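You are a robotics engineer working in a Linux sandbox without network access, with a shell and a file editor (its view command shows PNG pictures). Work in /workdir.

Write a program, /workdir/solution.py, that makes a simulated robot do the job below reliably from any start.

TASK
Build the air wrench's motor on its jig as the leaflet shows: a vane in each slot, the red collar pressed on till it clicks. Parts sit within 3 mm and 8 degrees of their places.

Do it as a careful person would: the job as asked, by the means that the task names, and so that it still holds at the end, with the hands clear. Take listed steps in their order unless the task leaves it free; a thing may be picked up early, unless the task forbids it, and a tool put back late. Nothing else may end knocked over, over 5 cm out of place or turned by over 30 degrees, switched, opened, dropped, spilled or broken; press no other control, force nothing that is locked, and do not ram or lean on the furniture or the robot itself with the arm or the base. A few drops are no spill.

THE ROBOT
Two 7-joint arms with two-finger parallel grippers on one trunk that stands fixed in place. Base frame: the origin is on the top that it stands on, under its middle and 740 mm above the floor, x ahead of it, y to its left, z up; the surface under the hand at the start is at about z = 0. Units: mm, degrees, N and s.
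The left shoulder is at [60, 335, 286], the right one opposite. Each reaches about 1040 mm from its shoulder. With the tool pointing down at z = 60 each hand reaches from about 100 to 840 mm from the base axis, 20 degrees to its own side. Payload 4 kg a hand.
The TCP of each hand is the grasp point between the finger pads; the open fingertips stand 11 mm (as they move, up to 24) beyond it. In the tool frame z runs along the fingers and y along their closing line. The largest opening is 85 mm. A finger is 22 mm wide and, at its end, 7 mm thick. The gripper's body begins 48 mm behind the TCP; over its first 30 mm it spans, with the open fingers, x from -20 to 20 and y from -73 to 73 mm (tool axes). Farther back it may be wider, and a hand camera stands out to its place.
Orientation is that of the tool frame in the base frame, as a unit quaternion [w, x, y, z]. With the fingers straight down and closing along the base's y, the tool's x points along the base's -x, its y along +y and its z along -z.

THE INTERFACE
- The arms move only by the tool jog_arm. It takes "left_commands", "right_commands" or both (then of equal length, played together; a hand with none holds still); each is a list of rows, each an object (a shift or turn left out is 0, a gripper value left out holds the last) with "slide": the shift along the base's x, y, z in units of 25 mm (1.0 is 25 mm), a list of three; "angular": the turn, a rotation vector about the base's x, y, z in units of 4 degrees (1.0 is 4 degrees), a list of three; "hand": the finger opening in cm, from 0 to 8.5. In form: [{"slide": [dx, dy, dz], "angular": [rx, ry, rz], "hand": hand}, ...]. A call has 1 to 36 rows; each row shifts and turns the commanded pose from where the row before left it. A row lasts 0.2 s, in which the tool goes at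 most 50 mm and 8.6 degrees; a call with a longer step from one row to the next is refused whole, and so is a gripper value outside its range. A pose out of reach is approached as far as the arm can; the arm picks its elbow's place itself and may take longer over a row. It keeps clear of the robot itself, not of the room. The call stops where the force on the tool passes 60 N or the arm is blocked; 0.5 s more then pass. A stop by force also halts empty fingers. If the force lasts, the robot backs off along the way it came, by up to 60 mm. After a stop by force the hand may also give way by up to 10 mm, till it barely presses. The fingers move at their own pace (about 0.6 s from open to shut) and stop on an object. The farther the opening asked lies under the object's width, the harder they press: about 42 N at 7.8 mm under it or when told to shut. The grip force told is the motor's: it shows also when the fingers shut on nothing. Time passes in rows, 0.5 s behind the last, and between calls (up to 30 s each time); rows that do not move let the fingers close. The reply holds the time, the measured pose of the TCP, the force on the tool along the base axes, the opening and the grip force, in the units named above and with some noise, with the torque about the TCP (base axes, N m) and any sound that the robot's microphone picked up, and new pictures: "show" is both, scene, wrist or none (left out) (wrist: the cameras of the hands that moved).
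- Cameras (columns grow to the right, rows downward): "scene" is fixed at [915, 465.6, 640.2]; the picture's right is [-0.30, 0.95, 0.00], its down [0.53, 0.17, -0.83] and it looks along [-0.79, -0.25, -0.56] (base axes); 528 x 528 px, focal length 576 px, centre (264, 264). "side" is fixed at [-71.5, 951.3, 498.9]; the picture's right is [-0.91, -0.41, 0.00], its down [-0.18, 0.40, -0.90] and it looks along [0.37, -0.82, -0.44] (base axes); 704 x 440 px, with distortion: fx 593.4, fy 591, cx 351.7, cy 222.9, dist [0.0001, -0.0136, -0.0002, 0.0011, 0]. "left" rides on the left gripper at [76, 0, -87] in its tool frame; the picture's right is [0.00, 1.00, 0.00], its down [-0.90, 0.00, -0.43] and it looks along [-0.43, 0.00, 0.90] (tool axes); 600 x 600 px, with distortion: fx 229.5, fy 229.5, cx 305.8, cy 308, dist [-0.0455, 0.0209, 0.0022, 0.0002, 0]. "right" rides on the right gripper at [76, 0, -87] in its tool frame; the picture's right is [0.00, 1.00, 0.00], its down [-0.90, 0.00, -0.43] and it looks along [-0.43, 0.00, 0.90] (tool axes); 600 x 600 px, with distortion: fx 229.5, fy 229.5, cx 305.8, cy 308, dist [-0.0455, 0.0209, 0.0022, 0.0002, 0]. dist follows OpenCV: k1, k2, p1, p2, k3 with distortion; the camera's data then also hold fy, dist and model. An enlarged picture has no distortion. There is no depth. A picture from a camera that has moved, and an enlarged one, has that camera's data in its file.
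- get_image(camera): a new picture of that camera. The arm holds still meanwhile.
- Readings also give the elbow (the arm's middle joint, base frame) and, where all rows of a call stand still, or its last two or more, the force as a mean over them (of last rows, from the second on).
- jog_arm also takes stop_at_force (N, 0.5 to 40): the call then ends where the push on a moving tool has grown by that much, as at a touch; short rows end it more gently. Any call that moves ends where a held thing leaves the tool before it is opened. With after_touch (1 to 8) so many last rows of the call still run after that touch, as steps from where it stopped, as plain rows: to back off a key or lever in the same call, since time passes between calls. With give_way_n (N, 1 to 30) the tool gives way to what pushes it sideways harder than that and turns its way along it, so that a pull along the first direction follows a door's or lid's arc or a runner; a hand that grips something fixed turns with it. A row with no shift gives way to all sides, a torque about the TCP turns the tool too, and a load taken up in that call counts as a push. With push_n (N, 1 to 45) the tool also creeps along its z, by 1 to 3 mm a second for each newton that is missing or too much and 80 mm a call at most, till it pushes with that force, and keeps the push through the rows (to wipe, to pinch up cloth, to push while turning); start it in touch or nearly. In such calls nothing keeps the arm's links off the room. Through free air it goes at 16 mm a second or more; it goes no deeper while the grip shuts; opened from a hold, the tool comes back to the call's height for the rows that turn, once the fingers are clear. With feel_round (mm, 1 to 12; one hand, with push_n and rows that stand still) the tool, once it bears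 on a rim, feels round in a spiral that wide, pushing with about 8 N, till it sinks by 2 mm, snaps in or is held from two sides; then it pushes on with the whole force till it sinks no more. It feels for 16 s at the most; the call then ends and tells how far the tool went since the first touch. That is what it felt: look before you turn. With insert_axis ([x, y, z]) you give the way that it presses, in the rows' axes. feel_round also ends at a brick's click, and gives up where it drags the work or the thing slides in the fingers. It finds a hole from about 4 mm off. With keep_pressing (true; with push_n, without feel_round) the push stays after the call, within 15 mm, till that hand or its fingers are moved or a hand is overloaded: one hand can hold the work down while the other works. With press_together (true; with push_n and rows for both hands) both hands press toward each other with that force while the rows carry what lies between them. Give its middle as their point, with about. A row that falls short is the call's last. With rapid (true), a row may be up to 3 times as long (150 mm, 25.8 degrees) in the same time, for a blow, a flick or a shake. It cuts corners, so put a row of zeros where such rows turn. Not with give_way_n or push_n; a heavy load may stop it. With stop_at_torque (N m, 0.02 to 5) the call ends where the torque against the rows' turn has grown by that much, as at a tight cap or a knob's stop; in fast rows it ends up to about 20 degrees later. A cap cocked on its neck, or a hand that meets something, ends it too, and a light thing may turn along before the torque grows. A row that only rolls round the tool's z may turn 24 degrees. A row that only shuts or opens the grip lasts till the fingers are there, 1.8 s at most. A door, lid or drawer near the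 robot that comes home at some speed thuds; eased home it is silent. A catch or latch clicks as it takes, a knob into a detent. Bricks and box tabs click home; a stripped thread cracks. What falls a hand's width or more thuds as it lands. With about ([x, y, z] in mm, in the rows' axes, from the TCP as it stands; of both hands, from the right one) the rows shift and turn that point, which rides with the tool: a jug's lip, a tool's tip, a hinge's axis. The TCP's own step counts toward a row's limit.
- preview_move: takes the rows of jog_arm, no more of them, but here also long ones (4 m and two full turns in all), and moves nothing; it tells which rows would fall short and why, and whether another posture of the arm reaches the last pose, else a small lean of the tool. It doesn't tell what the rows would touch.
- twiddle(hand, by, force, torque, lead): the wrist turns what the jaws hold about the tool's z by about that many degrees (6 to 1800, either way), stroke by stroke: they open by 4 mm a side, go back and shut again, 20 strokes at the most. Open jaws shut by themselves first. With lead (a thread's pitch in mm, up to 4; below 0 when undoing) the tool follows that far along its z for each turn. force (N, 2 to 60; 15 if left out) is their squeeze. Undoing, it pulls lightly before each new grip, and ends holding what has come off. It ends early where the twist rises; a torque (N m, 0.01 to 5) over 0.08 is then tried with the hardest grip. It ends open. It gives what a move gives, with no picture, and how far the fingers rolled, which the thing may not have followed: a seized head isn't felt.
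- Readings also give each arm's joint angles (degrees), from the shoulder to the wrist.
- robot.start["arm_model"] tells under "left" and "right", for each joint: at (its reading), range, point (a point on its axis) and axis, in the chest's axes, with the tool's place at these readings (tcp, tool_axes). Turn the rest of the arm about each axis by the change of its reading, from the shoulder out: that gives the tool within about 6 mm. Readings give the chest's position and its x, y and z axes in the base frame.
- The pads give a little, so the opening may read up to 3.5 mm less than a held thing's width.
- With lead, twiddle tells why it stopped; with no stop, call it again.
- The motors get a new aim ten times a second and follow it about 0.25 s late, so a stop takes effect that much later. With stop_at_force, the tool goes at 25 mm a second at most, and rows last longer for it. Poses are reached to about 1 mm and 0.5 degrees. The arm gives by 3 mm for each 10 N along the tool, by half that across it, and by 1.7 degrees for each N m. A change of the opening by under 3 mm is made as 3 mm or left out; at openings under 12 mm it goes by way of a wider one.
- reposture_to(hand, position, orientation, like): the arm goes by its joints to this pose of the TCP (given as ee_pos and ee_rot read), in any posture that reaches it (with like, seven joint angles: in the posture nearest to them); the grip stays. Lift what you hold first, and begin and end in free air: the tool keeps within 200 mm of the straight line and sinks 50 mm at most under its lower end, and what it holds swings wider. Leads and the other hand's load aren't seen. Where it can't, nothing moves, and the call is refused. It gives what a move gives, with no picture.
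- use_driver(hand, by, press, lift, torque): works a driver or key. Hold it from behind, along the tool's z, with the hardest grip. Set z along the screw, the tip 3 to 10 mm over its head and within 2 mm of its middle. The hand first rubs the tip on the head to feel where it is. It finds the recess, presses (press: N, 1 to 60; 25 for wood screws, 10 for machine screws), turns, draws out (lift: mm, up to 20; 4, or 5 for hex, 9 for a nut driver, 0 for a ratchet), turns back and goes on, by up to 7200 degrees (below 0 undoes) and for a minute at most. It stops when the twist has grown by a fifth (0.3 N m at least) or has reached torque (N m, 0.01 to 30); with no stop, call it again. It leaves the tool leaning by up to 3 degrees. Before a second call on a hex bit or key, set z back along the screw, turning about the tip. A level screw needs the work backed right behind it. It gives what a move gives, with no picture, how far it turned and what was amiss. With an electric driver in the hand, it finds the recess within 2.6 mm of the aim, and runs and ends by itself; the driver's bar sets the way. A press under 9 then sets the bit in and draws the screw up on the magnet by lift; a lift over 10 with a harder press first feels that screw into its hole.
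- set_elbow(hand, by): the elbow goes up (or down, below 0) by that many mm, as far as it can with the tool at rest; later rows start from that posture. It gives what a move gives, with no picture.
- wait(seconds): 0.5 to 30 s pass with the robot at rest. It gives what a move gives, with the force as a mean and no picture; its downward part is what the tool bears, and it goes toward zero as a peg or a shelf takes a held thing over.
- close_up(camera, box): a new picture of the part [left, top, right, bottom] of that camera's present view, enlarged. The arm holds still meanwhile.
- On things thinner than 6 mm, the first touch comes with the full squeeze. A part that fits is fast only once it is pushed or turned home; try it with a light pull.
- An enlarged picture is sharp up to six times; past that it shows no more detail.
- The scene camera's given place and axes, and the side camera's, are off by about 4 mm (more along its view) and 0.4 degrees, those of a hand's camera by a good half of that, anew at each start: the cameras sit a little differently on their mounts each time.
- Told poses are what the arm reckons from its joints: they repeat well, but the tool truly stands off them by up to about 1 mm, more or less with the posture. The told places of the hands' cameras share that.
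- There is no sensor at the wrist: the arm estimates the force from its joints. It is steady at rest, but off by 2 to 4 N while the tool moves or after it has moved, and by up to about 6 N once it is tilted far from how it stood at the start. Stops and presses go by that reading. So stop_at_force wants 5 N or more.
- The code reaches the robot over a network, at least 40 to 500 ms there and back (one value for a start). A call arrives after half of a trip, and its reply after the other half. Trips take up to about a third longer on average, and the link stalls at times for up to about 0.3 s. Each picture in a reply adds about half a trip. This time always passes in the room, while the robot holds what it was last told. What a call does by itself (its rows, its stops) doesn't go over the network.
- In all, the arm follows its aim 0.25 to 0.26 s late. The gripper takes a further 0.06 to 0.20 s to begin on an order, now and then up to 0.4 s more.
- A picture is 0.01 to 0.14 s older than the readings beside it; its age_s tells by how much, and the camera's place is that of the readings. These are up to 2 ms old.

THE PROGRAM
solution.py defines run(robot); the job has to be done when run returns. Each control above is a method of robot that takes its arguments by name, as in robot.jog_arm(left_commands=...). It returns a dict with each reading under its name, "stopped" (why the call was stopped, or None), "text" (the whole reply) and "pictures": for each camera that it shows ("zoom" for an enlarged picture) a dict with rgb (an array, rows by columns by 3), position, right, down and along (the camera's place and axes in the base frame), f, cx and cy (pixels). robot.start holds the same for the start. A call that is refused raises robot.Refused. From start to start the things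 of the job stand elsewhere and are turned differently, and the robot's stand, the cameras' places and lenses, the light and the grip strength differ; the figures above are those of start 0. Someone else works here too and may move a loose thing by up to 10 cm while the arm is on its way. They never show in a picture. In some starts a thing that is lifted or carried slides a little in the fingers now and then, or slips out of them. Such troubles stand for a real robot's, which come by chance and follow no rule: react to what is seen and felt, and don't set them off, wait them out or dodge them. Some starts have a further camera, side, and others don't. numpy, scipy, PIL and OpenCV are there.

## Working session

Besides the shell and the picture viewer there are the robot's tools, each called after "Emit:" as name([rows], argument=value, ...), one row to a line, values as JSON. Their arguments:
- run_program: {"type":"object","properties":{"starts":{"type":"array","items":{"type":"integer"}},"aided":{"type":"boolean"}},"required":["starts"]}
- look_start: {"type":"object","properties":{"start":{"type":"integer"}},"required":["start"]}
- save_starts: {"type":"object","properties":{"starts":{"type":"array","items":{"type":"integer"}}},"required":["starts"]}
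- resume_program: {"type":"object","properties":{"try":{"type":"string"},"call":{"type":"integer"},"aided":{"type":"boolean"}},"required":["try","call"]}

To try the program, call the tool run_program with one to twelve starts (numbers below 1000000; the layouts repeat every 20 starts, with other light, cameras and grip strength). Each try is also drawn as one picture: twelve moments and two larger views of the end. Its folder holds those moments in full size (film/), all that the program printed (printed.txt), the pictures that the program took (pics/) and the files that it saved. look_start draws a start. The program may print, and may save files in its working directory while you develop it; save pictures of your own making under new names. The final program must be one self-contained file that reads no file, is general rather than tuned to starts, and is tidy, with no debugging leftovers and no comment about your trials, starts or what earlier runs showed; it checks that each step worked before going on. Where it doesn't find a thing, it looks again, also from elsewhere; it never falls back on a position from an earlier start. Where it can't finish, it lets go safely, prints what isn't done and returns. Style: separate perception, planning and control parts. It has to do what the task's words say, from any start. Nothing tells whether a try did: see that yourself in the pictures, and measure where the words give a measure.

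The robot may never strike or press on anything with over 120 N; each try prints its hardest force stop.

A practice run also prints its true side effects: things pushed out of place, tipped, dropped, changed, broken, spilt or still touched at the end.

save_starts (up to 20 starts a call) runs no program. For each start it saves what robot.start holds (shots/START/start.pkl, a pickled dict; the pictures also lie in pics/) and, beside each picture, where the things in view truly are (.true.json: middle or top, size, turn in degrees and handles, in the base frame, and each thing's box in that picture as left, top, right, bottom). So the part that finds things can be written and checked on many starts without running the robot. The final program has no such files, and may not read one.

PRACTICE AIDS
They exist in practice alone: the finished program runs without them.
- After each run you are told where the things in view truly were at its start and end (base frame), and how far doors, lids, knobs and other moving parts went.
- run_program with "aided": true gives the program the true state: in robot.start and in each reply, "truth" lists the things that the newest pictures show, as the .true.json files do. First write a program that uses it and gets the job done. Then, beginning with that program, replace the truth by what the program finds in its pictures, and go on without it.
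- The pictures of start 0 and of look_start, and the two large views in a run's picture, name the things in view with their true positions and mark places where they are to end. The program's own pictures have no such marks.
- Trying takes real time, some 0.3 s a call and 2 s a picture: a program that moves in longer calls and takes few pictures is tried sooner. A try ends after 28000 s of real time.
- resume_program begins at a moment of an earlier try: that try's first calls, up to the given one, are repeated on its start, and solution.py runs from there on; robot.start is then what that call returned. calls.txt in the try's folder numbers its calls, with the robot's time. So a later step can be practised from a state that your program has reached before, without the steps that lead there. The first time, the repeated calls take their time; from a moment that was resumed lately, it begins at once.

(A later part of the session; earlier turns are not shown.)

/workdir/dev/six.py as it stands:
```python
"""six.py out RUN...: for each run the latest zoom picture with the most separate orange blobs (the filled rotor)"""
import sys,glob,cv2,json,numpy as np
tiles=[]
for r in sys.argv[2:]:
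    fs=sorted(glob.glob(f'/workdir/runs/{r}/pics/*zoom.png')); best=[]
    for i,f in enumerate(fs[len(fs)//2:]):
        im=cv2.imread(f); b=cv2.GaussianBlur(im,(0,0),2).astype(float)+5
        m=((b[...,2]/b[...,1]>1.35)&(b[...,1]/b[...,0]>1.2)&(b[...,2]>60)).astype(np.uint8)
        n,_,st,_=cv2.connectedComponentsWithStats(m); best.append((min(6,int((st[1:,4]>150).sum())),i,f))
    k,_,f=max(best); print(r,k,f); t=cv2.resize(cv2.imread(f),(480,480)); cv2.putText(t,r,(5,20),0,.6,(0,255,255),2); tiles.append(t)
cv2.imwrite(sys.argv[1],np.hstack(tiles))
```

Emit:
run_program(starts=[216,217,218,219])

```text
start 216: the program ran to its end; ended at 813 s after 484 calls; force stops 0; side effects: none; picture: runs/083_start216/film.png
truly, at the start (base frame, mm): long dowel middle [315.0, 160.0, 54.0], turned -90.0 degrees; bronze end plate middle [29.0, -106.0, 8.0], turned -81.0 degrees; slotted rotor middle [244.0, 307.0, 40.0], turned 84.0 degrees; motor cylinder middle [217.0, 146.0, 24.0], turned 70.0 degrees; fibre vane middle [200.0, -110.0, 30.0], turned -90.0 degrees; fibre vane middle [200.0, -140.0, 30.0], turned -90.0 degrees; fibre vane middle [200.0, -170.0, 30.0], turned -90.0 degrees; fibre vane middle [200.0, -200.0, 30.0], turned -90.0 degrees; fibre vane middle [200.0, -230.0, 30.0], turned -90.0 degrees; fibre vane middle [200.0, -260.0, 30.0], turned -90.0 degrees; alloy end plate middle [111.0, 43.0, 6.0], turned 133.0 degrees; rotor bearing middle [135.0, -220.0, 4.0], turned 144.0 degrees; snap collar middle [391.0, -255.0, 5.0], turned 24.0 degrees; leaflet middle [500.0, 42.0, 133.0], turned -96.0 degrees; tool oil tin middle [607.0, -550.0, 55.0], turned -76.0 degrees
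truly, at the end (base frame, mm): long dowel middle [269.0, 10.0, 60.0], turned -89.0 degrees; bronze end plate middle [245.0, 10.0, 38.0], turned -90.0 degrees; slotted rotor middle [246.0, 10.0, 73.0], turned 90.0 degrees; motor cylinder middle [246.0, 10.0, 66.0], turned -89.0 degrees; fibre vane middle [235.0, 16.0, 67.0], turned -30.0 degrees; fibre vane middle [235.0, 4.0, 67.0], turned -151.0 degrees; alloy end plate middle [246.0, 10.0, 95.0], turned -89.0 degrees; rotor bearing middle [246.0, 11.0, 97.0], turned 159.0 degrees; snap collar middle [246.0, 10.0, 106.0], turned 25.0 degrees
The motor is built.

start 217: the program ran to its end; ended at 671 s after 457 calls; force stops 0; side effects: none; picture: runs/083_start217/film.png
truly, at the start (base frame, mm): long dowel middle [315.0, 160.0, 54.0], turned -90.0 degrees; bronze end plate middle [350.0, 33.0, 8.0], turned 54.0 degrees; slotted rotor middle [288.0, 327.0, 40.0], turned -33.0 degrees; motor cylinder middle [114.0, 149.0, 24.0], turned -59.0 degrees; fibre vane middle [200.0, -110.0, 30.0], turned -90.0 degrees; fibre vane middle [200.0, -140.0, 30.0], turned -90.0 degrees; fibre vane middle [200.0, -170.0, 30.0], turned -90.0 degrees; fibre vane middle [200.0, -200.0, 30.0], turned -90.0 degrees; fibre vane middle [200.0, -230.0, 30.0], turned -90.0 degrees; fibre vane middle [200.0, -260.0, 30.0], turned -90.0 degrees; alloy end plate middle [104.0, 14.0, 6.0], turned 12.0 degrees; rotor bearing middle [152.0, -56.0, 4.0], turned 61.0 degrees; snap collar middle [254.0, -95.0, 5.0], turned -91.0 degrees; leaflet middle [511.0, 58.0, 133.0], turned -90.0 degrees; tool oil tin middle [607.0, -550.0, 55.0], turned -76.0 degrees
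truly, at the end (base frame, mm): long dowel middle [268.0, 10.0, 60.0], turned -87.0 degrees; bronze end plate middle [245.0, 10.0, 38.0], turned -91.0 degrees; slotted rotor middle [245.0, 10.0, 73.0], turned -91.0 degrees; motor cylinder middle [245.0, 10.0, 66.0], turned -90.0 degrees; fibre vane middle [235.0, 16.0, 67.0], turned -31.0 degrees; fibre vane middle [235.0, 4.0, 67.0], turned -150.0 degrees; fibre vane middle [245.0, 21.0, 67.0], turned -90.0 degrees; fibre vane middle [245.0, -2.0, 67.0], turned -90.0 degrees; fibre vane middle [255.0, 16.0, 67.0], turned 30.0 degrees; fibre vane middle [256.0, 4.0, 67.0], turned -31.0 degrees; alloy end plate middle [245.0, 9.0, 95.0], turned -89.0 degrees; rotor bearing middle [245.0, 10.0, 97.0], turned 60.0 degrees; snap collar middle [245.0, 10.0, 106.0], turned -61.0 degrees
The motor is built.

start 218: the program ran to its end; ended at 766 s after 539 calls; force stops 0; side effects: none; picture: runs/083_start218/film.png
truly, at the start (base frame, mm): long dowel middle [365.0, 310.0, 54.0], turned -90.0 degrees; bronze end plate middle [280.0, 293.0, 8.0], turned 109.0 degrees; slotted rotor middle [444.0, 400.0, 16.0], turned 88.0 degrees; motor cylinder middle [61.0, 222.0, 24.0], turned 8.0 degrees; fibre vane middle [250.0, 40.0, 30.0], turned -90.0 degrees; fibre vane middle [250.0, 10.0, 30.0], turned -90.0 degrees; fibre vane middle [250.0, -20.0, 30.0], turned -90.0 degrees; fibre vane middle [250.0, -50.0, 30.0], turned -90.0 degrees; fibre vane middle [250.0, -80.0, 30.0], turned -90.0 degrees; fibre vane middle [250.0, -110.0, 30.0], turned -90.0 degrees; alloy end plate middle [112.0, 109.0, 6.0], turned 25.0 degrees; rotor bearing middle [393.0, 225.0, 4.0], turned 118.0 degrees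; snap collar middle [412.0, 176.0, 5.0], turned -149.0 degrees; leaflet middle [585.0, 226.0, 133.0], turned -96.0 degrees
truly, at the end (base frame, mm): long dowel middle [318.0, 160.0, 60.0], turned -120.0 degrees; bronze end plate middle [295.0, 160.0, 38.0], turned -90.0 degrees; slotted rotor middle [295.0, 159.0, 73.0], turned 91.0 degrees; motor cylinder middle [296.0, 160.0, 66.0], turned -90.0 degrees; fibre vane middle [285.0, 165.0, 67.0], turned -31.0 degrees; fibre vane middle [285.0, 153.0, 67.0], turned 30.0 degrees; fibre vane middle [295.0, 172.0, 67.0], turned -88.0 degrees; fibre vane middle [296.0, 147.0, 67.0], turned -86.0 degrees; fibre vane middle [306.0, 165.0, 67.0], turned 30.0 degrees; fibre vane middle [306.0, 153.0, 67.0], turned -29.0 degrees; alloy end plate middle [296.0, 159.0, 95.0], turned -89.0 degrees; rotor bearing middle [295.0, 159.0, 97.0], turned 133.0 degrees; snap collar middle [295.0, 159.0, 106.0], turned -135.0 degrees
rotor: it is turned another way
The motor is built.

start 219: the program ran to its end; ended at 1166 s after 647 calls; force stops 0; side effects: none; picture: runs/083_start219/film.png
truly, at the start (base frame, mm): long dowel middle [315.0, 160.0, 54.0], turned -90.0 degrees; bronze end plate middle [125.0, -11.0, 8.0], turned 171.0 degrees; slotted rotor middle [240.0, -64.0, 40.0], turned -62.0 degrees; motor cylinder middle [28.0, 193.0, 24.0], turned 71.0 degrees; fibre vane middle [200.0, -110.0, 30.0], turned -90.0 degrees; fibre vane middle [200.0, -140.0, 30.0], turned -90.0 degrees; fibre vane middle [200.0, -170.0, 30.0], turned -90.0 degrees; fibre vane middle [200.0, -200.0, 30.0], turned -90.0 degrees; fibre vane middle [200.0, -230.0, 30.0], turned -90.0 degrees; fibre vane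 middle [200.0, -260.0, 30.0], turned -90.0 degrees; alloy end plate middle [311.0, -145.0, 6.0], turned -100.0 degrees; rotor bearing middle [351.0, -22.0, 4.0], turned 93.0 degrees; snap collar middle [304.0, -373.0, 5.0], turned 90.0 degrees; leaflet middle [540.0, -107.0, 133.0], turned -88.0 degrees; tool oil tin middle [607.0, -550.0, 55.0], turned -76.0 degrees
truly, at the end (base frame, mm): long dowel middle [268.0, 10.0, 60.0], turned -89.0 degrees; bronze end plate middle [245.0, 10.0, 38.0], turned -88.0 degrees; slotted rotor middle [245.0, 10.0, 73.0], turned -32.0 degrees; motor cylinder middle [244.0, 9.0, 66.0], turned -89.0 degrees; fibre vane middle [234.0, 16.0, 67.0], turned -30.0 degrees; fibre vane middle [235.0, 5.0, 67.0], turned -151.0 degrees; fibre vane middle [245.0, 22.0, 67.0], turned -90.0 degrees; fibre vane middle [244.0, -2.0, 67.0], turned -91.0 degrees; fibre vane middle [254.0, 15.0, 67.0], turned 30.0 degrees; fibre vane middle [255.0, 3.0, 67.0], turned -35.0 degrees; alloy end plate middle [245.0, 10.0, 95.0], turned -91.0 degrees; rotor bearing middle [245.0, 10.0, 97.0], turned 76.0 degrees; snap collar middle [245.0, 10.0, 106.0], turned 151.0 degrees
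dowel: it didn't go in
bronze end plate: it sticks on its way down
cylinder: it slipped out of the fingers
cylinder: it isn't where it was
vane: it didn't go in
The motor is built.
```

```bash
cd /workdir; python3 dev/six.py v/a.png 083_start216 083_start219; cmp solution.py dev/solution_080.py && echo same; python3 dev/lint.py; grep -n "open(\|np.load\|imread\|imwrite\|pickle" solution.py; for d in runs/08[0-3]_*; do echo "${d:14} $(grep -c slipped $d/printed.txt) $(tail -1 $d/printed.txt)"; done | paste - - - -
```

```text
083_start216 6 /workdir/runs/083_start216/pics/443_zoom.png
083_start219 6 /workdir/runs/083_start219/pics/609_zoom.png
same
undefined set()
2697 lines
200 0 The motor is built.	201 0 The motor is built.	202 2 The motor is built.	203 0 The motor is built.
204 1 The motor is built.	205 0 The motor is built.	206 0 The motor is built.	207 0 The motor is built.
208 3 The motor is built.	209 0 The motor is built.	210 0 The motor is built.	211 2 The motor is built.
212 0 The motor is built.	213 0 The motor is built.	214 0 The motor is built.	215 0 The motor is built.
216 0 The motor is built.	217 0 The motor is built.	218 0 The motor is built.	219 1 The motor is built.
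```

View /workdir/v/a.png

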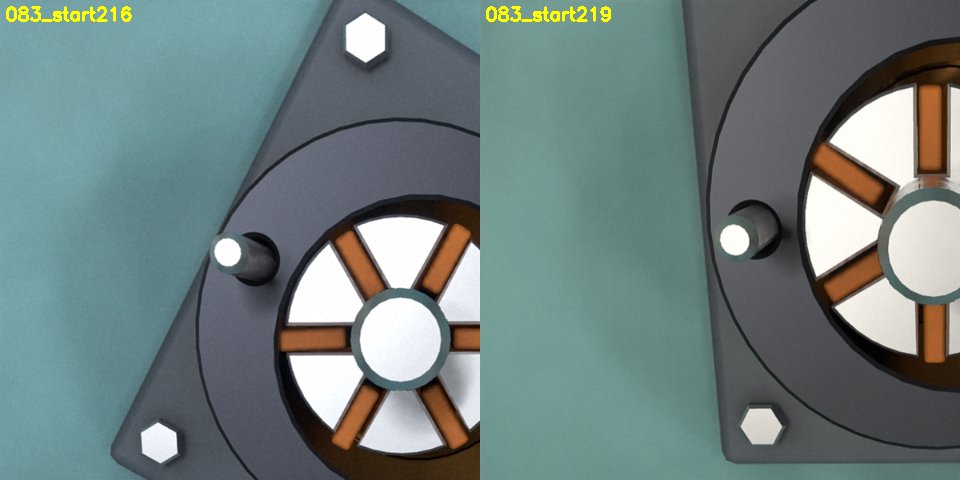

